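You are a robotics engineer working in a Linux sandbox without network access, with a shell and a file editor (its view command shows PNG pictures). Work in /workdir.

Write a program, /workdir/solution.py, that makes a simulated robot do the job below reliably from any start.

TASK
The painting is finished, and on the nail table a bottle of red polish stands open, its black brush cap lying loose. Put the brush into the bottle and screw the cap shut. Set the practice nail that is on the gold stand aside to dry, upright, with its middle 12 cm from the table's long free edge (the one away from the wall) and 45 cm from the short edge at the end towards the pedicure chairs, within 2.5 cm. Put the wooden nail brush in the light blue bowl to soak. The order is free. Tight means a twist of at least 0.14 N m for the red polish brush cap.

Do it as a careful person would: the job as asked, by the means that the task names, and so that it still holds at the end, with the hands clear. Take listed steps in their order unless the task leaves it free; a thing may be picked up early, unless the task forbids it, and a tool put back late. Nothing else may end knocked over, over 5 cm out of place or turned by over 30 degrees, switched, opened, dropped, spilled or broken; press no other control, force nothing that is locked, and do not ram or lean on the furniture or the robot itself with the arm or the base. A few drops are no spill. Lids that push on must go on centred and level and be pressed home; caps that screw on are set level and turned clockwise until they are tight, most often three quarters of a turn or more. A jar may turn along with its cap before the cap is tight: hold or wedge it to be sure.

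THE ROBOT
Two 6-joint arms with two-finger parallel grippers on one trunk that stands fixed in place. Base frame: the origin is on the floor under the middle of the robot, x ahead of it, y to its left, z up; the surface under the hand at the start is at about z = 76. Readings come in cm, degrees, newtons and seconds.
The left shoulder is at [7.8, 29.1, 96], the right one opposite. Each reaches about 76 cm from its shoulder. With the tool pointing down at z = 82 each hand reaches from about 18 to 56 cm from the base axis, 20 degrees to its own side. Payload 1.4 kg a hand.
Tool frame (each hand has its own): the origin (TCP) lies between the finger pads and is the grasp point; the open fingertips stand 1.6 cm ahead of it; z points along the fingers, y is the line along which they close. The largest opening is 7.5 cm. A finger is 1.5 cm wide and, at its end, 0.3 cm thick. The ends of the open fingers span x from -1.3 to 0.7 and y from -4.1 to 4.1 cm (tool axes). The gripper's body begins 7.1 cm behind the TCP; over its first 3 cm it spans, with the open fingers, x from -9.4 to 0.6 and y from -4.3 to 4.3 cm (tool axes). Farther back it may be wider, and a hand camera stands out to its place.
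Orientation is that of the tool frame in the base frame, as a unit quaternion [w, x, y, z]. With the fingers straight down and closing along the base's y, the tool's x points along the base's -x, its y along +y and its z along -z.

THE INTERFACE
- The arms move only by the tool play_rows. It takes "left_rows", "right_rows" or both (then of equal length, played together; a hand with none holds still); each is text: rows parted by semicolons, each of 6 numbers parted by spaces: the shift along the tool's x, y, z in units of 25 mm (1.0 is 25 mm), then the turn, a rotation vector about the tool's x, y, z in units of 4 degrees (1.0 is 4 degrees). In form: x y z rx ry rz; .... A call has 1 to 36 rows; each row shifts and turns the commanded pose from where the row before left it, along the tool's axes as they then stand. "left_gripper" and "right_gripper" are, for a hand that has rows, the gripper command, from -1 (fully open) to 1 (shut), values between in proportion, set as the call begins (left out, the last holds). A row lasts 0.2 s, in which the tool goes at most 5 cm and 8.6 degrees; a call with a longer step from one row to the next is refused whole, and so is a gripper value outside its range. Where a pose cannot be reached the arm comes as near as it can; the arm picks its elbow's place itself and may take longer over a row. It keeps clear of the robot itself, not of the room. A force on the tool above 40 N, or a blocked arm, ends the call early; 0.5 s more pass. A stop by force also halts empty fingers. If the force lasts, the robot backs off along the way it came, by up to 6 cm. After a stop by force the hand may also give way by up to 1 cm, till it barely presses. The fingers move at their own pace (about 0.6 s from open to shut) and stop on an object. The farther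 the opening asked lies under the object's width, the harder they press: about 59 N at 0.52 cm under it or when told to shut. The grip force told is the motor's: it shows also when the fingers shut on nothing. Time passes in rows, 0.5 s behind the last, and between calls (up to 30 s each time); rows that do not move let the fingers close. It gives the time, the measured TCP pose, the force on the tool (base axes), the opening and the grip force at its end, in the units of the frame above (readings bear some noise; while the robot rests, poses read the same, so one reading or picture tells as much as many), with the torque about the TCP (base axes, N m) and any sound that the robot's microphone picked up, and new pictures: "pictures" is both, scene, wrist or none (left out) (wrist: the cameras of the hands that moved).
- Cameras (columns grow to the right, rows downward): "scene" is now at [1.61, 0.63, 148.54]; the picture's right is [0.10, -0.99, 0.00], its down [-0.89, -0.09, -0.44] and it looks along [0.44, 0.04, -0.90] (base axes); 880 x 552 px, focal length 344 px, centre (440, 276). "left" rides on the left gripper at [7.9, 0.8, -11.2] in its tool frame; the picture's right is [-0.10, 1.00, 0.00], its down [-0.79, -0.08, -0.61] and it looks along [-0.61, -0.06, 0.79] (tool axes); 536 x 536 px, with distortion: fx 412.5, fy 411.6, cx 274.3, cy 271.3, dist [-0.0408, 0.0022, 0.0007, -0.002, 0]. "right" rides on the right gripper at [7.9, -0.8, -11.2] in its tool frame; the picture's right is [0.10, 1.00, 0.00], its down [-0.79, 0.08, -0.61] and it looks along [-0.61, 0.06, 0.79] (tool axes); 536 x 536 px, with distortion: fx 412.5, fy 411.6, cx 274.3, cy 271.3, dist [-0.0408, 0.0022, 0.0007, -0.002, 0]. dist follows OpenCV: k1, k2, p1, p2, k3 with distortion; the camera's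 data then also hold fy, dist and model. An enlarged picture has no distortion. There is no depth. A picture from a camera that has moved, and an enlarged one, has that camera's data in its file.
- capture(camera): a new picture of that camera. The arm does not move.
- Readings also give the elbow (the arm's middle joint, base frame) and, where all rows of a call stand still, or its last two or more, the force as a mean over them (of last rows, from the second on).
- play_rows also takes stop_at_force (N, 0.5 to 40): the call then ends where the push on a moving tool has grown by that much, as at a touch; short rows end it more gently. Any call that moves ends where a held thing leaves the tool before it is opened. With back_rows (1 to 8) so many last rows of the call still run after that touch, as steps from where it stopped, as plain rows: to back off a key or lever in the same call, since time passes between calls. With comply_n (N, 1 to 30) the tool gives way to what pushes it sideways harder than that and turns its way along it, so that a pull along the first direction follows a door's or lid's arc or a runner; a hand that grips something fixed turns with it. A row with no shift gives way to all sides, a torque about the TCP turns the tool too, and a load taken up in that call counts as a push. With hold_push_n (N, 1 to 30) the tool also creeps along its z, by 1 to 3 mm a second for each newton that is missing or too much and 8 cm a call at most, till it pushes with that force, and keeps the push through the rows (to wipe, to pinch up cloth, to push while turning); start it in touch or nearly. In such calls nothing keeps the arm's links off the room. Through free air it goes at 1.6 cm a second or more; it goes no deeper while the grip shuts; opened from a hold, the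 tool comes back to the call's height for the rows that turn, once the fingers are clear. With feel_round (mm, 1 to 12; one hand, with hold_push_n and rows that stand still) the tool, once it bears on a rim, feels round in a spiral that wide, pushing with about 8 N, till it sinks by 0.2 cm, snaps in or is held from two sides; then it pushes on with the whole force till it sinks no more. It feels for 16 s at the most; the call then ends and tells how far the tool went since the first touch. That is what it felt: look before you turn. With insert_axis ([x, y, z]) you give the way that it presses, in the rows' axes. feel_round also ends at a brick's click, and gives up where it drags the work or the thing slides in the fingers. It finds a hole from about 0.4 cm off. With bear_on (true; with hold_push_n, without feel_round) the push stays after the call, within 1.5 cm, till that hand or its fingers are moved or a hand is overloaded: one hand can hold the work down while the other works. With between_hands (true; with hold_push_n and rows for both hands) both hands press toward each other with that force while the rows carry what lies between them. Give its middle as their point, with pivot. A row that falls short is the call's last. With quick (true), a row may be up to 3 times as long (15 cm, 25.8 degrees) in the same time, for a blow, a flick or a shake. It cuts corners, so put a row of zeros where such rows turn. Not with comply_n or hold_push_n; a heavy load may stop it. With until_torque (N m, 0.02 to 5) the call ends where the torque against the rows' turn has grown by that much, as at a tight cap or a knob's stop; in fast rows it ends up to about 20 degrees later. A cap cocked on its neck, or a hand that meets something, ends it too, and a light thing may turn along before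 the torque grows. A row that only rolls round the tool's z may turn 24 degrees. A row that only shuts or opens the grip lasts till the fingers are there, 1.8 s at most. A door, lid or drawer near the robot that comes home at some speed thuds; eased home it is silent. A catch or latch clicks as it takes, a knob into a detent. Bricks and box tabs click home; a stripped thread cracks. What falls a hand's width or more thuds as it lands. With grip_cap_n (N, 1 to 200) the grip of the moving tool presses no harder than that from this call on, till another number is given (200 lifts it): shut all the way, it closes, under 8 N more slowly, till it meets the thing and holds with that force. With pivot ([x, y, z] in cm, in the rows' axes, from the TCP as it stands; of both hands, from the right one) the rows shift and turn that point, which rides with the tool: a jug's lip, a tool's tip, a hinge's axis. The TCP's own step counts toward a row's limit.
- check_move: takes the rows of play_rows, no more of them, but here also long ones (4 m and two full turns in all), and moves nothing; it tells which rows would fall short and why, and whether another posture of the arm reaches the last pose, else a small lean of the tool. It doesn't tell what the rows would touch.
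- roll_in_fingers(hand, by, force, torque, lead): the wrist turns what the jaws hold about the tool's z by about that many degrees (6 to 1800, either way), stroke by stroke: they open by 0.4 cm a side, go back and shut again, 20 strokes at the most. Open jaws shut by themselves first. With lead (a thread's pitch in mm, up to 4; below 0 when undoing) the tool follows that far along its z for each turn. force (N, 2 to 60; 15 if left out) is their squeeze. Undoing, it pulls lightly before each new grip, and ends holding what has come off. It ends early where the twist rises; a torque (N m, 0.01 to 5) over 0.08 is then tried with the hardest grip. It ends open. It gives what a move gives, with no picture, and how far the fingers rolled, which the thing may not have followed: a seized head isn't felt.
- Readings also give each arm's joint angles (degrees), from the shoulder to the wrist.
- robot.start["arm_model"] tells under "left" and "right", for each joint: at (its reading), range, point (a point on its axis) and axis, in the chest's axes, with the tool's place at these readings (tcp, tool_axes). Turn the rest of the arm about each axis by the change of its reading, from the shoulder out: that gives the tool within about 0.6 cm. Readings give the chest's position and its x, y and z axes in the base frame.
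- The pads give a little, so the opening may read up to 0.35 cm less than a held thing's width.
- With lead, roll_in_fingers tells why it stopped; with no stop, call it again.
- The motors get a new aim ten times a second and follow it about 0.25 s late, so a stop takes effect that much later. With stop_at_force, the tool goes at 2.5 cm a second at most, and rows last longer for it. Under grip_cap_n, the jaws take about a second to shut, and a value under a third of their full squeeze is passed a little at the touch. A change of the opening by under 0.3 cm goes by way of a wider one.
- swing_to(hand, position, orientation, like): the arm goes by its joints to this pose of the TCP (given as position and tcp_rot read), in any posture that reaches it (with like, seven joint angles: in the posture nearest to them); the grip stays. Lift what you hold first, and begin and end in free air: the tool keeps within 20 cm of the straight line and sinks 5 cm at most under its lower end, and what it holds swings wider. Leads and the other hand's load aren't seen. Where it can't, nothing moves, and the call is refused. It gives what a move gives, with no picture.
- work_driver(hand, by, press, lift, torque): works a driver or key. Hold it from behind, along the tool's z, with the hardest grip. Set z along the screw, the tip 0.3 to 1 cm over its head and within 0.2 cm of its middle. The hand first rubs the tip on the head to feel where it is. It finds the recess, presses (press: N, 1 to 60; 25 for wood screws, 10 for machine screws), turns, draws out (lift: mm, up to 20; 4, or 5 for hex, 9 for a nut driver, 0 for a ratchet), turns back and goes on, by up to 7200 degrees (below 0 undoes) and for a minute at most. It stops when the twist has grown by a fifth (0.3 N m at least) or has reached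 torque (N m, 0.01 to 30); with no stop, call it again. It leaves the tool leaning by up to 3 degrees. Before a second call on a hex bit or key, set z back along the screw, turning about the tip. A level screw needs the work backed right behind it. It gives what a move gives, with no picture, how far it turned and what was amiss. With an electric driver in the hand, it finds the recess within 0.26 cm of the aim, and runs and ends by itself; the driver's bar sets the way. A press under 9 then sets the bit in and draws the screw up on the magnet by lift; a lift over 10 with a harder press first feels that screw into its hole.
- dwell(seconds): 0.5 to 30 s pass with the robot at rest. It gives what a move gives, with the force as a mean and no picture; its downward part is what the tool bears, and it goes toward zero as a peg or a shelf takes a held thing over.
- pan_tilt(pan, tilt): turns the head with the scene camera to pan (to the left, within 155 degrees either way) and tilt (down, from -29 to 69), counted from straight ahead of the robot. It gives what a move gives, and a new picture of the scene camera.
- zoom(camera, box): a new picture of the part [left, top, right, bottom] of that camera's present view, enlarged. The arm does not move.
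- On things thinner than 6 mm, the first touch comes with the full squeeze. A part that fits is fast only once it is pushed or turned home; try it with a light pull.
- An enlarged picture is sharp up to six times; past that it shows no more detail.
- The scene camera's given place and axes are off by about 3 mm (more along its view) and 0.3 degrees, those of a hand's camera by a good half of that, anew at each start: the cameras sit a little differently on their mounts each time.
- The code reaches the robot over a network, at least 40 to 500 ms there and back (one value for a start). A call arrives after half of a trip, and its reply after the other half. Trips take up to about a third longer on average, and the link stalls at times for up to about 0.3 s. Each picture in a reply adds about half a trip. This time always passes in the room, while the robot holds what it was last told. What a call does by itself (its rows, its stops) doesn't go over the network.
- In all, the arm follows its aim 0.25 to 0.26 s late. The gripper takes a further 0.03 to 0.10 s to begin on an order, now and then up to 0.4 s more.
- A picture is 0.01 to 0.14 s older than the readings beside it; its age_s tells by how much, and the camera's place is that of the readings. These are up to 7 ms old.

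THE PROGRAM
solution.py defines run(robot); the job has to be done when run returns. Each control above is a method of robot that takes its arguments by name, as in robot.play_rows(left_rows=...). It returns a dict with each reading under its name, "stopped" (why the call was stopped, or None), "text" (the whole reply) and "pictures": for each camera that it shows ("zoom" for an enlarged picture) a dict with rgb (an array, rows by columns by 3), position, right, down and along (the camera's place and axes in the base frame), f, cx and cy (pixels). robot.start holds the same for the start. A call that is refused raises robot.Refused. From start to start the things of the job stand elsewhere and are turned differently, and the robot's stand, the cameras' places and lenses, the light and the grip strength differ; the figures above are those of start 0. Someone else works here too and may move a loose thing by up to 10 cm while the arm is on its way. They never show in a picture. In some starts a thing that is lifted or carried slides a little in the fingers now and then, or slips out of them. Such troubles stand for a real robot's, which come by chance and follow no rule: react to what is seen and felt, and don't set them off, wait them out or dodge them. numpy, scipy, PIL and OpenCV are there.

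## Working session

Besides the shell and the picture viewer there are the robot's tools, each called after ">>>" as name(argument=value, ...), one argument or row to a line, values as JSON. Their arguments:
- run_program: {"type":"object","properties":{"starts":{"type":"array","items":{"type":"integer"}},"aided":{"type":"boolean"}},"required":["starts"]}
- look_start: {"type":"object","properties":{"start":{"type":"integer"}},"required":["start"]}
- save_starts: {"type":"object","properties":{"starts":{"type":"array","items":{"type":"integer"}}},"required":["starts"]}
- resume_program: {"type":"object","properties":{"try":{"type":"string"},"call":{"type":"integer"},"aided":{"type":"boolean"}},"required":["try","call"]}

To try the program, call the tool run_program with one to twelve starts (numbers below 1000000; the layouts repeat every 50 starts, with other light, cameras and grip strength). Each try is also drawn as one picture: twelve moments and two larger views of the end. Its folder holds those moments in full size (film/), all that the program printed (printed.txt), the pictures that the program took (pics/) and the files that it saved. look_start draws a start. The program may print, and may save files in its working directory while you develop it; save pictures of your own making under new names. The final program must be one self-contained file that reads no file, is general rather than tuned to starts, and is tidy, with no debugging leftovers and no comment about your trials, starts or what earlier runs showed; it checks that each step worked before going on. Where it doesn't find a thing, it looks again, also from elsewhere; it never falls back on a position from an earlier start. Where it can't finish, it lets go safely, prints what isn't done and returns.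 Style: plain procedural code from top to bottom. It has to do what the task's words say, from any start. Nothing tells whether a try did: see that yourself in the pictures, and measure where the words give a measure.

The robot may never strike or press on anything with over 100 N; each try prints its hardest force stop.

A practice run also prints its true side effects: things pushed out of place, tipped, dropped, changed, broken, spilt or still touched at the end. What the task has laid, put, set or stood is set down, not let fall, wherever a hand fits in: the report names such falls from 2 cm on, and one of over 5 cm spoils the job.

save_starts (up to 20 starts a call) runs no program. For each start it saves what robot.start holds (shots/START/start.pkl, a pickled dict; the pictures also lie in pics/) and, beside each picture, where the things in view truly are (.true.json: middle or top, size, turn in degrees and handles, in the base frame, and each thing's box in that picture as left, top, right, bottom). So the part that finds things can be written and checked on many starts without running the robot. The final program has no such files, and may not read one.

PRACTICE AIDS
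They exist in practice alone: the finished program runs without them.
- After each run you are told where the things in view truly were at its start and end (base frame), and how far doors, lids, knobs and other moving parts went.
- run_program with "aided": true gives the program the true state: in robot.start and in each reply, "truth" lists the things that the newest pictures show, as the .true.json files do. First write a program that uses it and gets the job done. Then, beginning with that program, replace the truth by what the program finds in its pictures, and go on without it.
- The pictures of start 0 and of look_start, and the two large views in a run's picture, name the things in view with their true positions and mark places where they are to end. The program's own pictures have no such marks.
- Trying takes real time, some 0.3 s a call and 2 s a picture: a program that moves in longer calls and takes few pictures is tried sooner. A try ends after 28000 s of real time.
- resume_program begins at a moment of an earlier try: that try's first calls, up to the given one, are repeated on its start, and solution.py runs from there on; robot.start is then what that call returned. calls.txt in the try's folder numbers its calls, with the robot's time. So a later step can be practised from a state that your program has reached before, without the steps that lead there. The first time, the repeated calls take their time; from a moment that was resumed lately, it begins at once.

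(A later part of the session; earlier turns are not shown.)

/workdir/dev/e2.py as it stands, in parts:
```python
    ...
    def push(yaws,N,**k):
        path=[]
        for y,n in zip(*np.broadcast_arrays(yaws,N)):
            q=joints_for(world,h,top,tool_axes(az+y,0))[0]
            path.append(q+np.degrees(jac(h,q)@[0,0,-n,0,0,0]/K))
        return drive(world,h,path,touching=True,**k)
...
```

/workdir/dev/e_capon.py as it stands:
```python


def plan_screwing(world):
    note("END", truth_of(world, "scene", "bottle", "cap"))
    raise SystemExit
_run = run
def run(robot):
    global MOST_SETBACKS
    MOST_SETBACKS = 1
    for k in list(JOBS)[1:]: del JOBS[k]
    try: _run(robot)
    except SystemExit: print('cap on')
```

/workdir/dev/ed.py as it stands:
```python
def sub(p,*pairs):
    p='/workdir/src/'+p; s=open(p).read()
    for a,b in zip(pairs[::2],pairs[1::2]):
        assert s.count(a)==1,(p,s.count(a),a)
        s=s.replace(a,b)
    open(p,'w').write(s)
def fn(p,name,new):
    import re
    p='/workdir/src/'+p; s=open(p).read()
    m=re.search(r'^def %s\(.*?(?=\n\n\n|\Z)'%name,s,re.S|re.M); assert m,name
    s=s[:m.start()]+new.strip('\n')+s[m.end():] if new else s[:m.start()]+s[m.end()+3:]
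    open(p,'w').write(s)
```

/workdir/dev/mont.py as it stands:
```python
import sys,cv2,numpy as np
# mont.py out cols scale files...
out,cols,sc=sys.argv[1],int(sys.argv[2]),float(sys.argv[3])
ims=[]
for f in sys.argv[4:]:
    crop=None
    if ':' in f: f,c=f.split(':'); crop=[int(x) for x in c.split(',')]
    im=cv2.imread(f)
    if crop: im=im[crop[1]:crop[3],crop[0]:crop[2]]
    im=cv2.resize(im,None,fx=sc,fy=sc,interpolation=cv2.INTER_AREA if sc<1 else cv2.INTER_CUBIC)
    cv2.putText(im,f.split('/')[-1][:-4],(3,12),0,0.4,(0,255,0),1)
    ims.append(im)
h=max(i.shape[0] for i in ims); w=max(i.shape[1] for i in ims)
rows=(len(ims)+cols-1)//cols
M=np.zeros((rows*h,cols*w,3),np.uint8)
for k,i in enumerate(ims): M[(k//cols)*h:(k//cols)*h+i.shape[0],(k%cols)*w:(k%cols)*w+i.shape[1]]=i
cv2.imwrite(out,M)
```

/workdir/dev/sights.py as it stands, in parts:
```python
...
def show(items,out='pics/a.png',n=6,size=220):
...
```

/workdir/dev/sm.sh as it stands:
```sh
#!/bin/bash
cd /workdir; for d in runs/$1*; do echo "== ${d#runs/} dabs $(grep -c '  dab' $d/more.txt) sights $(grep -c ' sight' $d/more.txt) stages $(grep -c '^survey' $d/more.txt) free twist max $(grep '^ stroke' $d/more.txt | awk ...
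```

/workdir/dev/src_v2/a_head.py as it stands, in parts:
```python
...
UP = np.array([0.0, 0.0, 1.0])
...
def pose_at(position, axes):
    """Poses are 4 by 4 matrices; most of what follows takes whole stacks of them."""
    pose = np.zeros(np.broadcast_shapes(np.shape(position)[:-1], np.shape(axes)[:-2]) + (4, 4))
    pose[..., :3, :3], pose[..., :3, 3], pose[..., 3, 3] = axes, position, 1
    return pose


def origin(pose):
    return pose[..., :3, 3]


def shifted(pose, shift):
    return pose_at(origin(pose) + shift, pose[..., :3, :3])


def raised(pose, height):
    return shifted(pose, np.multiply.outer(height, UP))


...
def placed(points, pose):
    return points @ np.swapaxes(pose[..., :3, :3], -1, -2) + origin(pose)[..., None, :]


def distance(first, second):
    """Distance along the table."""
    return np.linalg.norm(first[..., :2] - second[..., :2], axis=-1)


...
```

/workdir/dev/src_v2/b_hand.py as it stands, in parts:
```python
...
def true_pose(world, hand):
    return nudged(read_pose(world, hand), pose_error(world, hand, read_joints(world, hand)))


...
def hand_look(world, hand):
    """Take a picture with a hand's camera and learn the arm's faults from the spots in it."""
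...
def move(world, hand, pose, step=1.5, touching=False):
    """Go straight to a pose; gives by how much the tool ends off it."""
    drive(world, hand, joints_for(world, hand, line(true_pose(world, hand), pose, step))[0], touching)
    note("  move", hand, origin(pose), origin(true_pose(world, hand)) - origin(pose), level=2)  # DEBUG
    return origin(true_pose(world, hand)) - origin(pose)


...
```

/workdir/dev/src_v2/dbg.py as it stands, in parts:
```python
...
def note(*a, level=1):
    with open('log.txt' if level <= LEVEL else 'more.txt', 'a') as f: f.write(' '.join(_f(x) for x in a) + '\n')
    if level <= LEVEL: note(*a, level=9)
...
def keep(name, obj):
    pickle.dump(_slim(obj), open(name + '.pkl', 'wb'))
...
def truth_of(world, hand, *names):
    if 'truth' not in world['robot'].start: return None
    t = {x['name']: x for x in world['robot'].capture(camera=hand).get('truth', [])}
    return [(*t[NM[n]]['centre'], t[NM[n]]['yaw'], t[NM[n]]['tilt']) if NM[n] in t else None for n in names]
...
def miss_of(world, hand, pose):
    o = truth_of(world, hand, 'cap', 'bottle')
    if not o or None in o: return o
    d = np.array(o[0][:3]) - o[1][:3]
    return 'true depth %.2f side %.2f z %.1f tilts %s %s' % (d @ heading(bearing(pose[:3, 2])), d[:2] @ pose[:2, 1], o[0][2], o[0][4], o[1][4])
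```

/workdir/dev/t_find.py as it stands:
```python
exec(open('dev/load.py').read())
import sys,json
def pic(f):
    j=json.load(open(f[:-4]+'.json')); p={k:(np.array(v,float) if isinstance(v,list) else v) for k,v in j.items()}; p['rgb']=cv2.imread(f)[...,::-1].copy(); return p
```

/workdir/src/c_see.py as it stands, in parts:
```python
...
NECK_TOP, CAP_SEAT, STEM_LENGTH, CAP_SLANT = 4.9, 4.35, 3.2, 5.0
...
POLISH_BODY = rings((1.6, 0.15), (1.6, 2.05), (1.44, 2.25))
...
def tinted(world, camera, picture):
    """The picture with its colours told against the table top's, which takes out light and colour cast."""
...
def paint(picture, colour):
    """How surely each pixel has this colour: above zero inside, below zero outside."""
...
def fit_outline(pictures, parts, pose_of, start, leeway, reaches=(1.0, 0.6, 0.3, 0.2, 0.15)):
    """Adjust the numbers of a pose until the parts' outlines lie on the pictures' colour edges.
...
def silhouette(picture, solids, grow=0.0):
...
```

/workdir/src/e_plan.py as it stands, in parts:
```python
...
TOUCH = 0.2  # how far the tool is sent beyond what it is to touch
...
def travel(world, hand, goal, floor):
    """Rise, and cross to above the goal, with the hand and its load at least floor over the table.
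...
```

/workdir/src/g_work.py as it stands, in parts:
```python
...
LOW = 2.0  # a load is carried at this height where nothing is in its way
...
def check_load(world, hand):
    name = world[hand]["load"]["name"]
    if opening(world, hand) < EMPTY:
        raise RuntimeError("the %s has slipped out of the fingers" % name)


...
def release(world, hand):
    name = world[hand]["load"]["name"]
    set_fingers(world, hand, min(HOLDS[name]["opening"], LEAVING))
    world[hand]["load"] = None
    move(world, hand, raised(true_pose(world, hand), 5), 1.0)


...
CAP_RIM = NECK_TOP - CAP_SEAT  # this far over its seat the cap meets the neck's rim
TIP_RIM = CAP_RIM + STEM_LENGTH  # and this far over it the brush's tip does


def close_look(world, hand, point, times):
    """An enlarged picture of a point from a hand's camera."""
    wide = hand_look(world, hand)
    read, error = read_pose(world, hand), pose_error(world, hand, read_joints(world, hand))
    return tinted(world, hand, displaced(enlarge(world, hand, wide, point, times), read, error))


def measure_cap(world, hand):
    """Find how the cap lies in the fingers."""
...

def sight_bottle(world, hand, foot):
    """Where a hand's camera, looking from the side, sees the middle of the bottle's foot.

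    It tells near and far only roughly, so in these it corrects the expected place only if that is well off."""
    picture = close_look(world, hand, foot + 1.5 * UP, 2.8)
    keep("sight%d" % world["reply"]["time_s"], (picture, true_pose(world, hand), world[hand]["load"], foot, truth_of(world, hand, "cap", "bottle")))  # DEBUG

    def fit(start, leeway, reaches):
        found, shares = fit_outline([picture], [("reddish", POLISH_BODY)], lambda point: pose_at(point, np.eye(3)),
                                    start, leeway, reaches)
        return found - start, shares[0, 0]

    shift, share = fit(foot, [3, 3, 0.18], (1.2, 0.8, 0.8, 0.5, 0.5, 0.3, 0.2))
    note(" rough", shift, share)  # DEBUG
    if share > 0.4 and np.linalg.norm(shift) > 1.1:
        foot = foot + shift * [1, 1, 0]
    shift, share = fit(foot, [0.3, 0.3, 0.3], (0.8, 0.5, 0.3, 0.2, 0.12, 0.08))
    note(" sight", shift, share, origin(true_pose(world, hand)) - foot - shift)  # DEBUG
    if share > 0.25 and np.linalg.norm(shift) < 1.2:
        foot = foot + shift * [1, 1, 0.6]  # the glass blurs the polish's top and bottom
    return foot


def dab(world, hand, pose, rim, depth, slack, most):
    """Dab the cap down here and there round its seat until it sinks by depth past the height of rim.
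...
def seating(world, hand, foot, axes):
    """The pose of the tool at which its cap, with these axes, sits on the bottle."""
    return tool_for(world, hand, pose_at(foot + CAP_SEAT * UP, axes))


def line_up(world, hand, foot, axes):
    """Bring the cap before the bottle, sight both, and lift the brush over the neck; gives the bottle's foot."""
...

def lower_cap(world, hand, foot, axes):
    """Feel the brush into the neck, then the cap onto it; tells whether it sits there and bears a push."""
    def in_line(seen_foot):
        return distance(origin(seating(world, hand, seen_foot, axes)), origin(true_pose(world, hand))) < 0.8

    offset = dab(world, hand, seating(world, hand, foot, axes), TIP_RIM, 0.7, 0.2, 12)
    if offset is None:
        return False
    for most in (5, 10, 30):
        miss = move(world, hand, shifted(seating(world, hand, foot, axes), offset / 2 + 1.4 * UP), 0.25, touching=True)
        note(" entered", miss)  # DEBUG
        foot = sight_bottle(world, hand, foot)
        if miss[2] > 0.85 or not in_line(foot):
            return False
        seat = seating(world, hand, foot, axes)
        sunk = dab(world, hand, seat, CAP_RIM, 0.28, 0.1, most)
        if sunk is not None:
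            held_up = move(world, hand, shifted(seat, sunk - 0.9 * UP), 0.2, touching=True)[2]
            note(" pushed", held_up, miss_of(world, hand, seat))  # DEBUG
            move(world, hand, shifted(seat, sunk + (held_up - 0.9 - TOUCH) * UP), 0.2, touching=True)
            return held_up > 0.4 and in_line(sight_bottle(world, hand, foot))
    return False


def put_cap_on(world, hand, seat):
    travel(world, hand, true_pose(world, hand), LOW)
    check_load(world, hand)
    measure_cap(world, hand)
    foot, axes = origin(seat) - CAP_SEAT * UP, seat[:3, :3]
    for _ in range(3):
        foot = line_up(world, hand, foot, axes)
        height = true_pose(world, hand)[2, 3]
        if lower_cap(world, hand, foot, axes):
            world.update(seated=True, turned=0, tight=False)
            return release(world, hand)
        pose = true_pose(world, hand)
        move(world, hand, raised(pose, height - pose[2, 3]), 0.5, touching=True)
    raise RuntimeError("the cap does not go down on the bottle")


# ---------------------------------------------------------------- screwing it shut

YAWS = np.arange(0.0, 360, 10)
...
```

>>> run_program(
  starts=[1044,1046,1000,1001,1002,1003,1004,1005,1006,1007,1008,1009],
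)

```text
start 1044: the program ran to its end; ended at 498 s after 319 calls; force stops 0; side effects: none; picture: runs/046_start1044/film.png
truly, at the start (base frame, cm): red polish middle [38.0, 7.2, 78.4], turned 11.0 degrees; practice nail on the gold stand middle [49.8, 4.3, 77.3], turned 91.0 degrees; nail table top [60.5, -2.5, 76.0], turned 0.0 degrees; nail brush middle [49.1, 21.9, 77.7], turned -71.0 degrees; soak bowl middle [34.0, -10.4, 78.8], turned 90.0 degrees; red polish brush cap middle [40.9, -6.0, 77.1], turned 16.0 degrees; pink polish brush cap middle [55.0, 5.0, 80.2], turned -90.0 degrees; pink polish middle [55.0, 5.0, 78.4], turned -90.0 degrees; practice nail on the grey stand middle [54.7, -18.5, 77.3], turned 0.0 degrees; coral polish brush cap middle [61.0, -2.0, 80.2], turned -70.0 degrees; nail lamp key middle [71.0, 25.0, 85.9], slid to -0.0 (shut 0.0, open 0.2); coral polish middle [61.0, -2.0, 78.4], turned -70.0 degrees; practice nail on the black stand middle [55.9, -26.0, 77.3], turned 0.0 degrees
truly, at the end (base frame, cm): red polish middle [38.8, 6.9, 78.4], turned 7.0 degrees; practice nail on the gold stand middle [34.8, 25.5, 77.3], turned 115.0 degrees; nail table top [60.5, -2.5, 76.0], turned 0.0 degrees; nail brush middle [31.4, -12.2, 79.3], turned -84.0 degrees; soak bowl middle [31.6, -12.0, 78.8], turned 96.0 degrees
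truly, parts that move: nail lamp key slides from 0 (shut) to 2 (open) mm: -0 at the start, -0 to -0 on the way, -0 at the end; sanitiser spray trigger turns from 0 (shut) to 20 (open) degrees: -0 at the start, -0 to -0 on the way, -0 at the end
The cap is tight after 375 degrees, at 0.70 N m.
All three jobs are done.

start 1046: the program ran to its end; ended at 851 s after 431 calls; force stops 0; side effects: none; picture: runs/046_start1046/film.png
truly, at the start (base frame, cm): red polish middle [66.4, 1.5, 78.4], turned -103.0 degrees; practice nail on the gold stand middle [57.9, -7.9, 77.3], turned -39.0 degrees; nail table top [70.5, -12.5, 76.0], turned 0.0 degrees; nail brush middle [57.4, 13.0, 77.7], turned 85.0 degrees; soak bowl middle [42.7, -32.5, 78.8], turned 96.0 degrees; red polish brush cap middle [50.3, -15.1, 77.1], turned 0.0 degrees; pink polish brush cap middle [65.0, -5.0, 80.2], turned -90.0 degrees
truly, at the end (base frame, cm): red polish middle [66.7, 1.5, 78.4], turned -120.0 degrees; practice nail on the gold stand middle [45.3, 14.8, 77.3], turned 1.0 degrees; nail table top [70.5, -12.5, 76.0], turned 0.0 degrees; nail brush middle [43.0, -32.7, 79.4], turned 1.0 degrees; soak bowl middle [42.7, -32.5, 78.8], turned 96.0 degrees
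truly, parts that move: nail lamp key slides from 0 (shut) to 2 (open) mm: -0 at the start, -0 to -0 on the way, -0 at the end
The cap is tight after 372 degrees, at 0.64 N m.
Setback in setting the practice nail aside: the fingers have not got hold of the stand.
All three jobs are done.

start 1000: the program ran to its end; ended at 542 s after 345 calls; force stops 0; side effects: none; picture: runs/046_start1000/film.png
truly, at the start (base frame, cm): red polish middle [37.4, 3.0, 78.4], turned -71.0 degrees; practice nail on the gold stand middle [60.5, -12.4, 77.3], turned 7.0 degrees; nail table top [65.5, -2.5, 76.0], turned 0.0 degrees; nail brush middle [57.6, 18.0, 77.7], turned 130.0 degrees; soak bowl middle [45.2, -13.1, 78.8], turned -115.0 degrees; red polish brush cap middle [44.6, -2.1, 77.1], turned 3.0 degrees; pink polish brush cap middle [60.0, 5.0, 80.2], turned -90.0 degrees; pink polish middle [60.0, 5.0, 78.4], turned -90.0 degrees; practice nail on the grey stand middle [59.7, -18.5, 77.3], turned 0.0 degrees
truly, at the end (base frame, cm): red polish middle [37.6, 2.9, 78.4], turned -73.0 degrees; practice nail on the gold stand middle [40.2, 24.7, 77.3], turned 72.0 degrees; nail table top [65.5, -2.5, 76.0], turned 0.0 degrees; nail brush middle [38.5, -20.1, 79.4], turned 153.0 degrees; soak bowl middle [38.4, -19.9, 78.8], turned -110.0 degrees
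truly, parts that move: nail lamp key slides from 0 (shut) to 2 (open) mm: -0 at the start, -0 to -0 on the way, -0 at the end
Setback in screwing the red polish shut: the bowl is no longer where it was.
The cap is tight after 372 degrees, at 0.65 N m.
Setback in putting the nail brush in the bowl: the left arm stopped short (stopped in row 9 (left hand): the held thing left the tool).
All three jobs are done.

start 1001: the program ran to its end; ended at 622 s after 392 calls; force stops 0; side effects: none; picture: runs/046_start1001/film.png
truly, at the start (base frame, cm): red polish middle [62.4, 10.9, 78.4], turned -159.0 degrees; practice nail on the gold stand middle [58.3, -10.1, 77.3], turned 89.0 degrees; nail table top [70.5, -7.5, 76.0], turned 0.0 degrees; nail brush middle [69.9, 18.5, 77.7], turned -20.0 degrees; soak bowl middle [51.5, -28.6, 78.8], turned 16.0 degrees; red polish brush cap middle [50.3, -10.1, 77.1], turned 0.0 degrees; pink polish brush cap middle [65.0, 0.0, 80.2], turned -90.0 degrees
truly, at the end (base frame, cm): red polish middle [63.1, 10.8, 78.4], turned -136.0 degrees; practice nail on the gold stand middle [45.0, 19.6, 77.3], turned 139.0 degrees; nail table top [70.5, -7.5, 76.0], turned 0.0 degrees; nail brush middle [51.5, -28.6, 79.4], turned 152.0 degrees; soak bowl middle [51.5, -28.6, 78.8], turned 16.0 degrees
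truly, parts that move: nail lamp key slides from 0 (shut) to 2 (open) mm: -0 at the start, -0 to -0 on the way, -0 at the end
The cap is tight after 400 degrees, at 0.70 N m.
All three jobs are done.

start 1002: the program ran to its end; ended at 796 s after 445 calls; force stops 0; side effects: none; picture: runs/046_start1002/film.png
truly, at the start (base frame, cm): red polish middle [49.2, 1.9, 78.4], turned 147.0 degrees; practice nail on the gold stand middle [61.5, -0.4, 77.3], turned -43.0 degrees; nail table top [60.5, -7.5, 76.0], turned 0.0 degrees; nail brush middle [57.7, 14.5, 77.7], turned -51.0 degrees; soak bowl middle [40.8, -26.8, 78.8], turned 148.0 degrees; red polish brush cap middle [40.3, -10.1, 77.1], turned 0.0 degrees; pink polish brush cap middle [55.0, 0.0, 80.2], turned -90.0 degrees; pink polish middle [55.0, 0.0, 78.4], turned -90.0 degrees; practice nail on the grey stand middle [54.7, -23.5, 77.3], turned 0.0 degrees; coral polish brush cap middle [61.0, -7.0, 80.2], turned -70.0 degrees; coral polish middle [61.0, -7.0, 78.4], turned -70.0 degrees; practice nail on the black stand middle [55.9, -31.0, 77.3], turned 0.0 degrees
truly, at the end (base frame, cm): red polish middle [50.0, 2.2, 78.4], turned 159.0 degrees; practice nail on the gold stand middle [35.0, 20.2, 77.3], turned 63.0 degrees; nail table top [60.5, -7.5, 76.0], turned 0.0 degrees; nail brush middle [40.9, -26.9, 79.4], turned -11.0 degrees; soak bowl middle [40.8, -26.8, 78.8], turned 148.0 degrees
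truly, parts that move: nail lamp key slides from 0 (shut) to 2 (open) mm: -0 at the start, -0 to -0 on the way, -0 at the end
The cap is tight after 365 degrees, at 0.63 N m.
Setback in putting the nail brush in the bowl: the brush is no longer where it was.
All three jobs are done.

start 1003: the program ran to its end; ended at 670 s after 380 calls; force stops 0; side effects: none; picture: runs/046_start1003/film.png
truly, at the start (base frame, cm): red polish middle [64.9, 0.7, 78.4], turned -19.0 degrees; practice nail on the gold stand middle [61.5, -23.1, 77.3], turned 98.0 degrees; nail table top [70.5, -12.5, 76.0], turned 0.0 degrees; nail brush middle [68.1, 12.7, 77.7], turned -91.0 degrees; soak bowl middle [47.7, -38.1, 78.8], turned 21.0 degrees; red polish brush cap middle [50.3, -15.1, 77.1], turned 0.0 degrees; pink polish brush cap middle [65.0, -5.0, 80.2], turned -90.0 degrees; pink polish middle [65.0, -5.0, 78.4], turned -90.0 degrees
truly, at the end (base frame, cm): red polish middle [65.7, 0.6, 78.4], turned 4.0 degrees; practice nail on the gold stand middle [44.7, 14.8, 77.3], turned 165.0 degrees; nail table top [70.5, -12.5, 76.0], turned 0.0 degrees; nail brush middle [47.8, -38.2, 79.4], turned -149.0 degrees; soak bowl middle [47.7, -38.1, 78.8], turned 21.0 degrees
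truly, parts that move: nail lamp key slides from 0 (shut) to 2 (open) mm: -0 at the start, -0 to -0 on the way, -0 at the end
The cap is tight after 370 degrees, at 0.57 N m.
Setback in putting the nail brush in the bowl: the brush is no longer where it was.
All three jobs are done.

start 1004: the program ran to its end; ended at 551 s after 361 calls; force stops 0; side effects: none; picture: runs/046_start1004/film.png
truly, at the start (base frame, cm): red polish middle [47.0, 18.9, 78.4], turned -62.0 degrees; practice nail on the gold stand middle [55.1, -4.6, 77.3], turned 89.0 degrees; nail table top [65.5, -7.5, 76.0], turned 0.0 degrees; nail brush middle [59.3, 26.5, 77.7], turned 113.0 degrees; soak bowl middle [43.1, -23.0, 78.8], turned 28.0 degrees; red polish brush cap middle [45.3, -10.1, 77.1], turned 0.0 degrees; pink polish brush cap middle [60.0, 0.0, 80.2], turned -90.0 degrees; pink polish middle [60.0, 0.0, 78.4], turned -90.0 degrees; coral polish brush cap middle [66.0, -7.0, 80.2], turned -70.0 degrees; practice nail on the grey stand middle [59.7, -23.5, 77.3], turned 0.0 degrees
truly, at the end (base frame, cm): red polish middle [46.8, 18.5, 78.4], turned -76.0 degrees; practice nail on the gold stand middle [40.0, 19.9, 77.3], turned 103.0 degrees; nail table top [65.5, -7.5, 76.0], turned 0.0 degrees; nail brush middle [43.1, -23.1, 79.4], turned -180.0 degrees; soak bowl middle [43.1, -23.0, 78.8], turned 28.0 degrees
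truly, parts that move: nail lamp key slides from 0 (shut) to 2 (open) mm: -0 at the start, -0 to -0 on the way, -0 at the end; massage lotion pump slides from 0 (shut) to 13 (open) mm: -0 at the start, -0 to -0 on the way, -0 at the end
The cap is tight after 382 degrees, at 0.66 N m.
Setback in putting the nail brush in the bowl: the brush is no longer where it was.
All three jobs are done.

start 1005: the program ran to its end; ended at 638 s after 397 calls; force stops 0; side effects: none; picture: runs/046_start1005/film.png
truly, at the start (base frame, cm): red polish middle [54.9, 0.3, 78.4], turned 145.0 degrees; practice nail on the gold stand middle [52.3, -15.5, 77.3], turned -108.0 degrees; nail table top [70.5, -7.5, 76.0], turned 0.0 degrees; nail brush middle [65.8, 21.5, 77.7], turned 166.0 degrees; soak bowl middle [39.7, -22.6, 78.8], turned -80.0 degrees; red polish brush cap middle [50.3, -10.1, 77.1], turned 0.0 degrees; pink polish brush cap middle [65.0, 0.0, 80.2], turned -90.0 degrees; practice nail on the grey stand middle [64.7, -23.5, 77.3], turned 0.0 degrees; pink polish middle [65.0, 0.0, 78.4], turned -90.0 degrees
truly, at the end (base frame, cm): red polish middle [56.1, 1.0, 78.4], turned 136.0 degrees; practice nail on the gold stand middle [44.9, 20.2, 77.3], turned -73.0 degrees; nail table top [70.5, -7.5, 76.0], turned 0.0 degrees; nail brush middle [39.8, -22.8, 79.4], turned 129.0 degrees; soak bowl middle [39.7, -22.6, 78.8], turned -80.0 degrees
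truly, parts that move: nail lamp key slides from 0 (shut) to 2 (open) mm: -0 at the start, -0 to -0 on the way, -0 at the end
The cap is tight after 365 degrees, at 0.58 N m.
Setback in setting the practice nail aside: the right arm stopped short (stopped in row 8 (right hand): the held thing left the tool).
All three jobs are done.

start 1006: the program ran to its end; ended at 1469 s after 619 calls; force stops 0; side effects: polish red tipped; polish red was pushed out of place; picture: runs/046_start1006/film.png
truly, at the start (base frame, cm): red polish middle [56.8, 7.6, 78.4], turned -80.0 degrees; practice nail on the gold stand middle [52.8, -2.1, 77.3], turned -52.0 degrees; nail table top [65.5, -7.5, 76.0], turned 0.0 degrees; nail brush middle [65.8, 21.4, 77.7], turned 53.0 degrees; soak bowl middle [46.4, -20.4, 78.8], turned 59.0 degrees; red polish brush cap middle [45.3, -10.1, 77.1], turned 0.0 degrees; pink polish brush cap middle [60.0, 0.0, 80.2], turned -90.0 degrees; pink polish middle [60.0, 0.0, 78.4], turned -90.0 degrees; coral polish brush cap middle [66.0, -7.0, 80.2], turned -70.0 degrees; practice nail on the grey stand middle [59.7, -23.5, 77.3], turned 0.0 degrees
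truly, at the end (base frame, cm): red polish middle [49.4, 14.3, 77.6], turned 140.0 degrees; practice nail on the gold stand middle [39.8, 19.9, 77.3], turned -51.0 degrees; nail table top [65.5, -7.5, 76.0], turned 0.0 degrees; nail brush middle [51.7, -27.3, 79.4], turned 0.0 degrees; soak bowl middle [51.7, -27.3, 78.8], turned 59.0 degrees
truly, parts that move: nail lamp key slides from 0 (shut) to 2 (open) mm: -0 at the start, -0 to -0 on the way, -0 at the end
Setback in screwing the red polish shut: the bottle is no longer where it was.
Setback in screwing the red polish shut: the bottle is not found.
Setback in screwing the red polish shut: the bottle is not found.
Setback in screwing the red polish shut: the bottle is not found.
Setback in screwing the red polish shut: the bottle is not found.
Setback in screwing the red polish shut: the bottle is not found.
Setback in screwing the red polish shut: the bottle is not found.
Setback in screwing the red polish shut: the bottle is not found.
Not done: screwing the red polish shut.

start 1007: the program ran to its end; ended at 536 s after 338 calls; force stops 0; side effects: none; picture: runs/046_start1007/film.png
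truly, at the start (base frame, cm): red polish middle [50.7, 9.4, 78.4], turned -10.0 degrees; practice nail on the gold stand middle [52.0, -15.4, 77.3], turned -176.0 degrees; nail table top [65.5, -7.5, 76.0], turned 0.0 degrees; nail brush middle [58.5, 24.3, 77.7], turned 171.0 degrees; soak bowl middle [42.2, -34.6, 78.8], turned -91.0 degrees; red polish brush cap middle [45.3, -10.1, 77.1], turned 0.0 degrees; pink polish brush cap middle [60.0, 0.0, 80.2], turned -90.0 degrees; practice nail on the grey stand middle [59.7, -23.5, 77.3], turned 0.0 degrees; pink polish middle [60.0, 0.0, 78.4], turned -90.0 degrees; coral polish brush cap middle [66.0, -7.0, 80.2], turned -70.0 degrees; coral polish middle [66.0, -7.0, 78.4], turned -70.0 degrees
truly, at the end (base frame, cm): red polish middle [51.0, 9.5, 78.4], turned -6.0 degrees; practice nail on the gold stand middle [40.3, 19.6, 77.3], turned -133.0 degrees; nail table top [65.5, -7.5, 76.0], turned 0.0 degrees; nail brush middle [42.2, -34.8, 79.3], turned -1.0 degrees; soak bowl middle [42.2, -34.6, 78.8], turned -91.0 degrees
truly, parts that move: nail lamp key slides from 0 (shut) to 2 (open) mm: -0 at the start, -0 to -0 on the way, -0 at the end; massage lotion pump slides from 0 (shut) to 13 (open) mm: -0 at the start, -0 to -0 on the way, -0 at the end
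The cap is tight after 377 degrees, at 0.64 N m.
All three jobs are done.

start 1008: the program ran to its end; ended at 565 s after 335 calls; force stops 0; side effects: none; picture: runs/046_start1008/film.png
truly, at the start (base frame, cm): red polish middle [52.5, 18.5, 78.4], turned 43.0 degrees; practice nail on the gold stand middle [59.1, -0.2, 77.3], turned -30.0 degrees; nail table top [70.5, -2.5, 76.0], turned 0.0 degrees; nail brush middle [67.0, 13.9, 77.7], turned -11.0 degrees; soak bowl middle [49.6, -22.9, 78.8], turned 27.0 degrees; red polish brush cap middle [50.3, -5.1, 77.1], turned 0.0 degrees; pink polish brush cap middle [65.0, 5.0, 80.2], turned -90.0 degrees
truly, at the end (base frame, cm): red polish middle [52.4, 18.1, 78.4], turned 42.0 degrees; practice nail on the gold stand middle [45.2, 25.5, 77.3], turned -27.0 degrees; nail table top [70.5, -2.5, 76.0], turned 0.0 degrees; nail brush middle [49.5, -22.8, 79.3], turned 92.0 degrees; soak bowl middle [49.6, -22.9, 78.8], turned 27.0 degrees
truly, parts that move: nail lamp key slides from 0 (shut) to 2 (open) mm: -0 at the start, -0 to -0 on the way, -0 at the end
The cap is tight after 375 degrees, at 0.69 N m.
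All three jobs are done.

start 1009: the program ran to its end; ended at 622 s after 402 calls; force stops 0; side effects: none; picture: runs/046_start1009/film.png
truly, at the start (base frame, cm): red polish middle [32.6, -6.7, 78.4], turned -180.0 degrees; practice nail on the gold stand middle [61.7, -2.5, 77.3], turned -70.0 degrees; nail table top [60.5, -12.5, 76.0], turned 0.0 degrees; nail brush middle [58.8, 4.3, 77.7], turned -166.0 degrees; soak bowl middle [35.3, -24.4, 78.8], turned -131.0 degrees; red polish brush cap middle [40.3, -15.1, 77.1], turned 0.0 degrees; pink polish brush cap middle [55.0, -5.0, 80.2], turned -90.0 degrees; practice nail on the grey stand middle [54.7, -28.5, 77.3], turned 0.0 degrees; pink polish middle [55.0, -5.0, 78.4], turned -90.0 degrees; coral polish brush cap middle [61.0, -12.0, 80.2], turned -70.0 degrees; coral polish middle [61.0, -12.0, 78.4], turned -70.0 degrees; practice nail on the green stand middle [65.0, -25.0, 77.3], turned 0.0 degrees
truly, at the end (base frame, cm): red polish middle [33.8, -6.3, 78.4], turned 169.0 degrees; practice nail on the gold stand middle [35.4, 15.0, 77.3], turned -91.0 degrees; nail table top [60.5, -12.5, 76.0], turned 0.0 degrees; nail brush middle [35.4, -30.4, 79.4], turned -150.0 degrees; soak bowl middle [35.4, -30.2, 78.8], turned -130.0 degrees
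truly, parts that move: nail lamp key slides from 0 (shut) to 2 (open) mm: -0 at the start, -0 to -0 on the way, -0 at the end
Setback in screwing the red polish shut: the bowl is no longer where it was.
The cap is tight after 392 degrees, at 0.70 N m.
All three jobs are done.
```

```bash
cd /workdir; grep -Ev "^look|drive|part|bare" runs/046_start1006/more.txt | cut -c1-170 | awk '/SETBACK/{n++} n<2' | tail -50; grep -n "" runs/046_start1006/calls.txt | sed -n 95,135p | cut -c1-90
```

```text
  move left [56.55 8.46 82.9] [0.01 0.18 -0.06]
  move left [56.55 8.46 82.4] [0.01 0.22 0.03]
  move left [56.55 8.46 81.72] [0.09 0.15 0.25]
  move left [56.55 8.46 81.27] [0.13 0.09 0.69]
  dab 0 [0. 0.] [0.01 0.22 0.88] [0.13 0.09 0.41] None
  move left [56.52 8.35 82.8] [0.16 0.17 0.14]
  move left [56.52 8.35 82.3] [0.09 0.1 0.21]
  move left [56.52 8.35 81.5] [0.17 0.03 0.45]
  dab 1 [0. -0.03] [0.06 -0. 0.95] [0.14 -0.07 0.4] None
  move left [56.42 8.41 82.61] [0.11 0.07 0.15]
  move left [56.42 8.41 82.11] [-0.07 0.11 0.07]
  move left [56.42 8.41 81.57] [0.19 0.05 0.41]
  dab 2 [-0.05 0.03] [-0.21 0.06 0.63] [0.06 0. 0.43] None
  move left [56.48 8.23 82.71] [0.16 0.16 0.21]
  move left [56.48 8.23 82.21] [-0.03 0.16 0.14]
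  move left [56.48 8.23 81.5] [-0.07 0.12 0.11]
  move left [56.48 8.23 81.05] [-0.06 0.12 0.33]
  dab 3 [0. -0.15] [-0.11 -0.07 0.8] [-0.13 -0.1 -0.17] None
  move left [56.43 8.35 80.65] [0.02 -0.09 0.71]
 pushed 0.71 None
  move left [56.43 8.35 81.16] [0.06 -0.03 0.29]
 rough [0.26 -1.32 -0.24] 0.84
 sight [-0. -0. -0.24] 0.69 [-0.47 1.85 5.64]
  move left [56.49 8.32 86.14] [-0.07 0.13 -0.14]
  travel left 2.00 5.64
SETBACK 213.80 the bottle is no longer where it was
  travel left 2.00 3.87
  travel left 2.00 3.85
  move left [47.45 11.91 79.26] [-0.11 0. -0.12]
  move left [47.45 11.91 77.56] [0.04 0.06 0.28]
 down [0.04 0.06 0.28]
  move left [47.48 12. 82.84] [0.16 -0.01 0.24]
  travel left 14.00 24.26
  travel left 14.00 28.26
  travel right 14.00 28.26
  travel left 14.00 27.99
  travel right 14.00 28.20
  travel right 14.00 24.48
  travel right 14.00 24.26
  travel left 14.00 24.34
  travel left 14.00 15.76
  travel left 14.00 15.37
  travel left 14.00 15.40
  travel left 14.00 24.26
  travel right 14.00 24.21
  travel right 14.00 15.30
  travel right 14.00 15.36
  travel right 14.00 15.40
  travel right 14.00 24.26
survey missing ['bottle', 'cap']
95:95 186.0 s play_rows
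96:96 187.9 s play_rows
97:97 189.7 s play_rows
98:98 191.8 s play_rows
99:99 193.6 s play_rows
100:100 195.4 s play_rows
101:101 197.2 s play_rows
102:102 198.9 s play_rows
103:103 200.7 s play_rows
104:104 202.7 s play_rows
105:105 204.2 s play_rows
106:106 205.9 s play_rows
107:107 207.3 s play_rows
108:108 207.7 s capture
109:109 208.3 s zoom
110:110 211.5 s play_rows
111:111 213.8 s play_rows
112:112 214.2 s capture
113:113 216.4 s dwell
114:114 218.2 s play_rows
115:115 218.6 s capture
116:116 219.3 s zoom
117:117 220.0 s zoom
118:118 220.6 s zoom
119:119 221.3 s zoom
120:120 222.4 s zoom
121:121 223.3 s zoom
122:122 230.0 s play_rows
123:123 230.4 s capture
124:124 231.1 s capture
125:125 232.5 s play_rows
126:126 234.2 s play_rows
127:127 236.2 s play_rows
128:128 238.3 s play_rows
129:129 246.7 s play_rows
130:130 249.1 s play_rows
131:131 249.5 s capture
132:132 250.2 s zoom
133:133 250.9 s zoom
134:134 251.6 s zoom
135:135 252.3 s zoom
```

```bash
cd /workdir; grep -E "rough|sight|entered|dab" runs/046_start1006/more.txt | head -8; cat > /tmp/t8.py <<'EOF'
exec(open('dev/sights.py').read())
items=[]
for f in sorted(glob.glob(sys.argv[1]+'/sight*.pkl')):
    picture,tool,held,foot,truth=pickle.load(open(f,'rb')); picture['colours']=picture['colours'].astype(np.float32)
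    s=dict(name=f[5:-4],picture=picture)
    found,sh=fit_outline([picture], [("reddish", POLISH_BODY)], lambda point: pose_at(point, np.eye(3)),foot,[3, 3, 0.18], (1.2, 0.8, 0.8, 0.5, 0.5, 0.3, 0.2))
    items+=[(s,pose_at(foot,np.eye(3))),(s,pose_at(found,np.eye(3)))]
show(items,n=6,size=230)
EOF
python3 /tmp/t8.py runs/046_start1006; cp pics/a.png pics/b.png; ls runs/046_start1006/pics | grep -E "^(08|09|10|11|12).*png" | tr '\n' ' '; p=runs/046_start1006/pics; python3 dev/mont.py pics/a.png 3 0.8 $p/108_left.png $p/112_scene.png $p/124_left.png
```

```text
 rough [0.3 -0.67 -0.06] 0.81
 sight [0.01 0.01 0.06] 0.53 [-1.57 5.41 8.34]
  dab 0 [0. 0.] [-0.16 0.05 4.16] [-0.08 0.1 2.76] None
 entered [0.03 0.12 -0.13]
 rough [-0.14 -0.27 -0.07] 0.62
 sight [-0.15 -0.08 -0.] 0.38 [-0.01 0.91 6.79]
  dab 0 [0. 0.] [0.01 0.22 0.88] [0.13 0.09 0.41] None
  dab 1 [0. -0.03] [0.06 -0. 0.95] [0.14 -0.07 0.4] None
081_scene.png 082_left.png 089_left.png 090_zoom.png 092_scene.png 093_left.png 095_left.png 096_zoom.png 097_left.png 098_zoom.png 100_scene.png 107_left.png 108_zoom.png 127_left.png 128_zoom.png [ WARN:0@0.007] global loadsave.cpp:275 findDecoder imread_('runs/046_start1006/pics/108_left.png'): can't open/read file: check file path/integrity
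Traceback (most recent call last):
  File "/workdir/dev/mont.py", line 10, in <module>
    im=cv2.resize(im,None,fx=sc,fy=sc,interpolation=cv2.INTER_AREA if sc<1 else cv2.INTER_CUBIC)
cv2.error: OpenCV(4.12.0) /io/opencv/modules/imgproc/src/resize.cpp:4208: error: (-215:Assertion failed) !ssize.empty() in function 'resize'
```

View /workdir/pics/b.png

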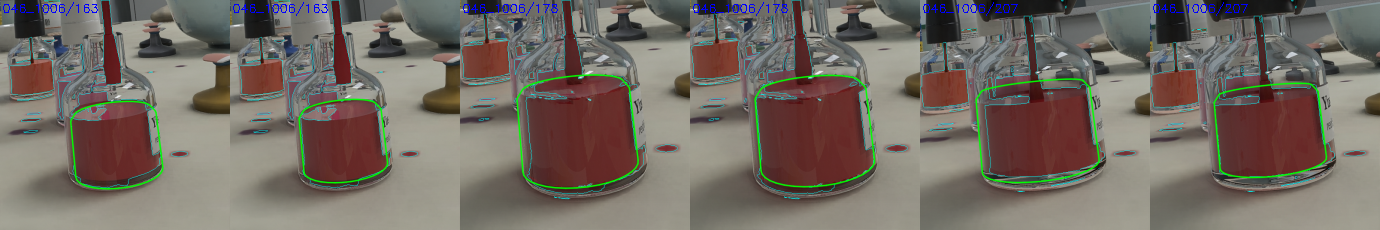

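View /workdir/pics/a.png

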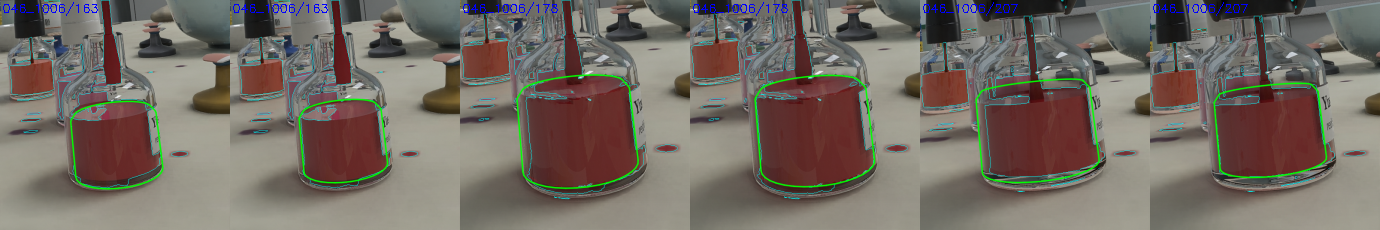

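```bash
cd /workdir; p=runs/046_start1006/pics; ls $p | grep -E "^(13|14).*png" | tr '\n' ' '; python3 dev/mont.py pics/a.png 2 0.8 $p/127_left.png $(ls $p/14*_left.png | head -1)
```

```text
132_scene.png 135_scene.png 136_zoom.png 137_zoom.png 138_zoom.png 139_zoom.png 140_zoom.png 141_zoom.png 143_scene.png 144_left.png 
```

View /workdir/pics/a.png

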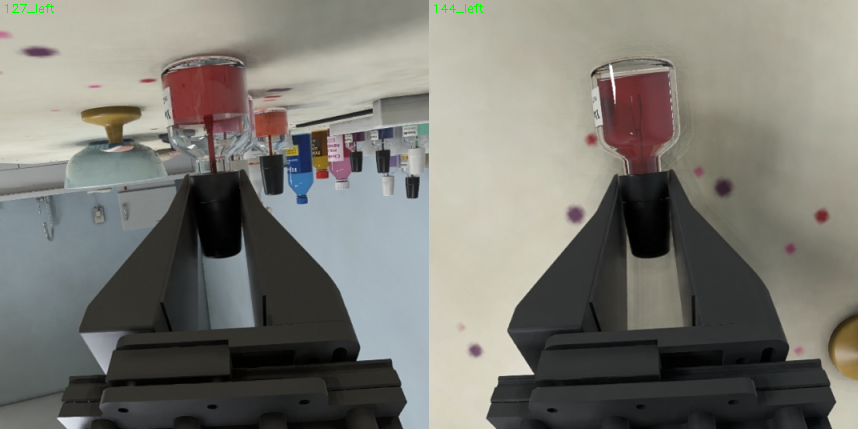

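```bash
cd /workdir; cat > /tmp/ed4.py <<'EOF'
exec(open('/workdir/dev/ed.py').read())
fn('g_work.py','sight_bottle','''
def sight_bottle(world, hand, foot):
    """The middle of the bottle's foot, corrected by what a hand's camera sees of it from the side."""
    picture = close_look(world, hand, foot + 1.5 * UP, 2.8)
    found, shares = fit_outline([picture], [("reddish", POLISH_BODY)], lambda point: pose_at(point, np.eye(3)), foot,
                                [0.3, 0.3, 0.3], (0.8, 0.5, 0.3, 0.2, 0.12, 0.08))
    note(" sight", found - foot, shares[0], origin(true_pose(world, hand)) - found)  # DEBUG
    keep("sight%d" % world["reply"]["time_s"], (picture, true_pose(world, hand), world[hand]["load"], foot, truth_of(world, hand, "cap", "bottle")))  # DEBUG
    seen = shares[0, 0] > 0.25 and np.linalg.norm(found - foot) < 1.2
    return foot + seen * (found - foot) * [1, 1, 0.6]  # the glass blurs the polish's top and bottom
''')
fn('g_work.py','lower_cap','''
def lower_cap(world, hand, foot, axes):
    """Feel the brush into the neck, then the cap onto it; tells whether it sits there and bears a push."""
    offset = dab(world, hand, seating(world, hand, foot, axes), TIP_RIM, 0.7, 0.2, 12)
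    if offset is None:
        return False
    for most in (5, 10, 30):
        miss = move(world, hand, shifted(seating(world, hand, foot, axes), offset / 2 + 1.4 * UP), 0.25, touching=True)
        note(" entered", miss)  # DEBUG
        foot = sight_bottle(world, hand, foot)
        seat = seating(world, hand, foot, axes)
        if miss[2] > 0.85 or distance(origin(seat), origin(true_pose(world, hand))) > 0.8:
            return False
        sunk = dab(world, hand, seat, CAP_RIM, 0.28, 0.1, most)
        if sunk is not None:
            miss = move(world, hand, shifted(seat, sunk - PUSH * UP), 0.2, touching=True)
            note(" pushed", miss, miss_of(world, hand, seat))  # DEBUG
            move(world, hand, raised(true_pose(world, hand), -TOUCH), 0.2, touching=True)
            return miss[2] > PUSH / 2
    return False


def bottle_hangs_on(world, hand):
    """Whether the hand's camera sees the bottle's polish right under the lifted cap."""
    picture = tinted(world, hand, hand_look(world, hand))
    body = placed(POLISH_BODY - CAP_SEAT * UP, true_pose(world, hand) @ world[hand]["load"]["pose"])
    note(" hangs on", (paint(picture, "reddish")[silhouette(picture, [body])] > 0).mean())  # DEBUG
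    return (paint(picture, "reddish")[silhouette(picture, [body])] > 0).mean() > 0.45
''')
fn('g_work.py','put_cap_on','''
def put_cap_on(world, hand, seat):
    """Set the held cap on the bottle. If in doubt, lift it: one that has caught the thread takes the bottle along."""
    travel(world, hand, true_pose(world, hand), LOW)
    check_load(world, hand)
    measure_cap(world, hand)
    axes = seat[:3, :3]
    foot = line_up(world, hand, origin(seat) - CAP_SEAT * UP, axes)
    height = true_pose(world, hand)[2, 3]
    if not lower_cap(world, hand, foot, axes):
        pose = true_pose(world, hand)
        move(world, hand, raised(pose, height - pose[2, 3]), 0.5, touching=True)
        if not bottle_hangs_on(world, hand):
            raise RuntimeError("the cap does not go down on the bottle")
        move(world, hand, raised(seating(world, hand, foot, axes), -TOUCH), 0.4, touching=True)
    world.update(seated=True, turned=0, tight=False)
    release(world, hand)
''')
sub('g_work.py',"and this far over it the brush's tip does\n","and this far over it the brush's tip does\nPUSH = 0.9  # how far the tool is sent beyond the seat to try it\n")
EOF
python3 /tmp/ed4.py; cat > dev/e_hang.py <<'EOF'


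_lower = lower_cap
def lower_cap(world, hand, foot, axes):
    n = world['n'] = world.get('n', 0) + 1
    if n == 1:
        dab(world, hand, seating(world, hand, foot, axes), TIP_RIM, 0.7, 0.2, 12)
    else:
        note('lowered', _lower(world, hand, foot, axes))
    return False
EOF
dev/mk.sh dev/e_capon.py dev/e_hang.py; grep -E "pushed|entered" runs/046*/more.txt | cut -c10-70 | tr '\n' ';'; dev/sm.sh 046 | cut -c1-130 | head -40; grep -B6 "not got hold" runs/046_start1046/log.txt | cut -c1-150
```

```text
start1000/more.txt: entered [0.02 0.04 0.16];start1000/more.txt: entered [-0.03 -0.09 0.09];start1000/more.txt: pushed 0.80 None;start1001/more.txt: entered [-0.15 0.08 -0.11];start1001/more.txt: pushed 0.74 None;start1002/more.txt: entered [0.08 0.14 0.34];start1002/more.txt: entered [-0.05 -0.09 -0.16];start1002/more.txt: pushed 0.86 None;start1003/more.txt: entered [0.02 -0.04 -0.35];start1003/more.txt: pushed 0.77 None;start1004/more.txt: entered [0.04 -0.07 0.01];start1004/more.txt: pushed 0.80 None;start1005/more.txt: entered [-0.13 -0.11 -0.18];start1005/more.txt: entered [0.08 0.17 0.1];start1005/more.txt: pushed 0.89 None;start1006/more.txt: entered [0.03 0.12 -0.13];start1006/more.txt: pushed 0.71 None;start1007/more.txt: entered [0.1 0.01 0.27];start1007/more.txt: pushed 0.76 None;start1008/more.txt: entered [0.03 0.06 0.64];start1008/more.txt: entered [-0.08 -0.06 -0.53];start1008/more.txt: pushed 0.64 None;start1009/more.txt: entered [0.15 0.07 -0.03];start1009/more.txt: entered [0.12 0.08 0.07];start1009/more.txt: entered [0.15 0.1 0.04];start1009/more.txt: pushed 0.73 None;start1044/more.txt: entered [0.13 -0.04 0.13];start1044/more.txt: entered [0.15 0. 0.11];start1044/more.txt: pushed 0.89 None;start1046/more.txt: entered [0.04 0.08 -0.12];start1046/more.txt: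 entered [0.02 0.05 -0.17];start1046/more.txt: pushed 0.76 None;== 046_start1000 dabs 7 sights 5 stages 8 free twist max 0.1
SETBACK 79.40 the bowl is no longer where it was
 firm 372.50 [0.08 0.27 0.23 0.46 0.57 0.65] None None
SETBACK 439.70 the left arm stopped short (stopped in row 9 (left hand): the held thing left the tool)
== 046_start1001 dabs 3 sights 4 stages 9 free twist max 0.14
 firm 400.00 [0.03 0.12 0.1 0.14 0.16 0.18 0.24 0.24 0.28 0.28 0.32 0.31 0.35 0.36 0.34 0.53 0.7] None None
== 046_start1002 dabs 11 sights 5 stages 12 free twist max 0.1
 firm 365.00 [0.06 0.46 0.63] None None
SETBACK 553.30 the brush is no longer where it was
 room capped bottle [-1.85 3.2 0.] 2.17 50.97
 room capped bottle [-3.2 1.85 0.] 2.17 48.40
 room capped bottle [-3.7 0. 0.] 2.17 48.20
 room coral bottle [-3.2 -1.85 0.] 2.73 45.49
 room coral bottle [-1.85 -3.2 0.] 2.73 42.11
 room coral bottle [-0. -3.7 0.] 2.67 41.39
 room capped bottle [-1.85 3.2 0.] 2.17 50.97
 room capped bottle [-3.2 1.85 0.] 2.17 48.41
 room capped bottle [-3.7 0. 0.] 2.17 48.21
 room pink bottle [-1.85 -3.2 0.] 7.87 10.32
== 046_start1003 dabs 2 sights 4 stages 10 free twist max 0.11
 room pink bottle [-3.7 0. 0.] 5.05 11.14
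 room pink bottle [-3.2 -1.85 0.] 5.05 8.59
 room pink bottle [-1.85 -3.2 0.] 5.05 8.35
 room pink bottle [-0. -3.7 0.] 5.05 8.23
 firm 370.00 [0. 0.23 0.28 0.52 0.57] None None
SETBACK 563.50 the brush is no longer where it was
== 046_start1004 dabs 11 sights 4 stages 8 free twist max 0.07
 firm 382.50 [0. 0.27 0.27 0.38 0.4 0.17 0.23 0.34 0.55 0.66] None None
SETBACK 460.80 the brush is no longer where it was
== 046_start1005 dabs 15 sights 5 stages 9 free twist max 0.09
 firm 365.00 [0.02 0.42 0.58] None None
SETBACK 583.20 the right arm stopped short (stopped in row 8 (right hand): the held thing left the tool)
== 046_start1006 dabs 5 sights 3 stages 13 free twist max 
SETBACK 213.80 the bottle is no longer where it was
SETBACK 348.00 the bottle is not found
SETBACK 876.60 the bottle is not found
SETBACK 975.20 the bottle is not found
SETBACK 1073.90 the bottle is not found
SETBACK 1172.60 the bottle is not found
SETBACK 1271.30 the bottle is not found
survey | brush [43.4 -33.2] [0.99] missing []
 direct stand right [0. 38. 0. 0.] 3.75
look right 10 9 64.70 [-0.05 -0.05 0.11 0.06 -0.01 0.02] [-0.01 0.05 -0.37 -2.36 0.96 0.88]
look right 6 5 39.34 [0.01 0.06 0.02 -0. -0.01 0.02] [-0. 0.09 -0.35 -2.38 0.95 0.87]
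  again stand [0.02 0.01 9.36] [1.28]
 grip stand 0.00 [0.16 0.01 -0.09]
SETBACK 786.50 the fingers have not got hold of the stand
```

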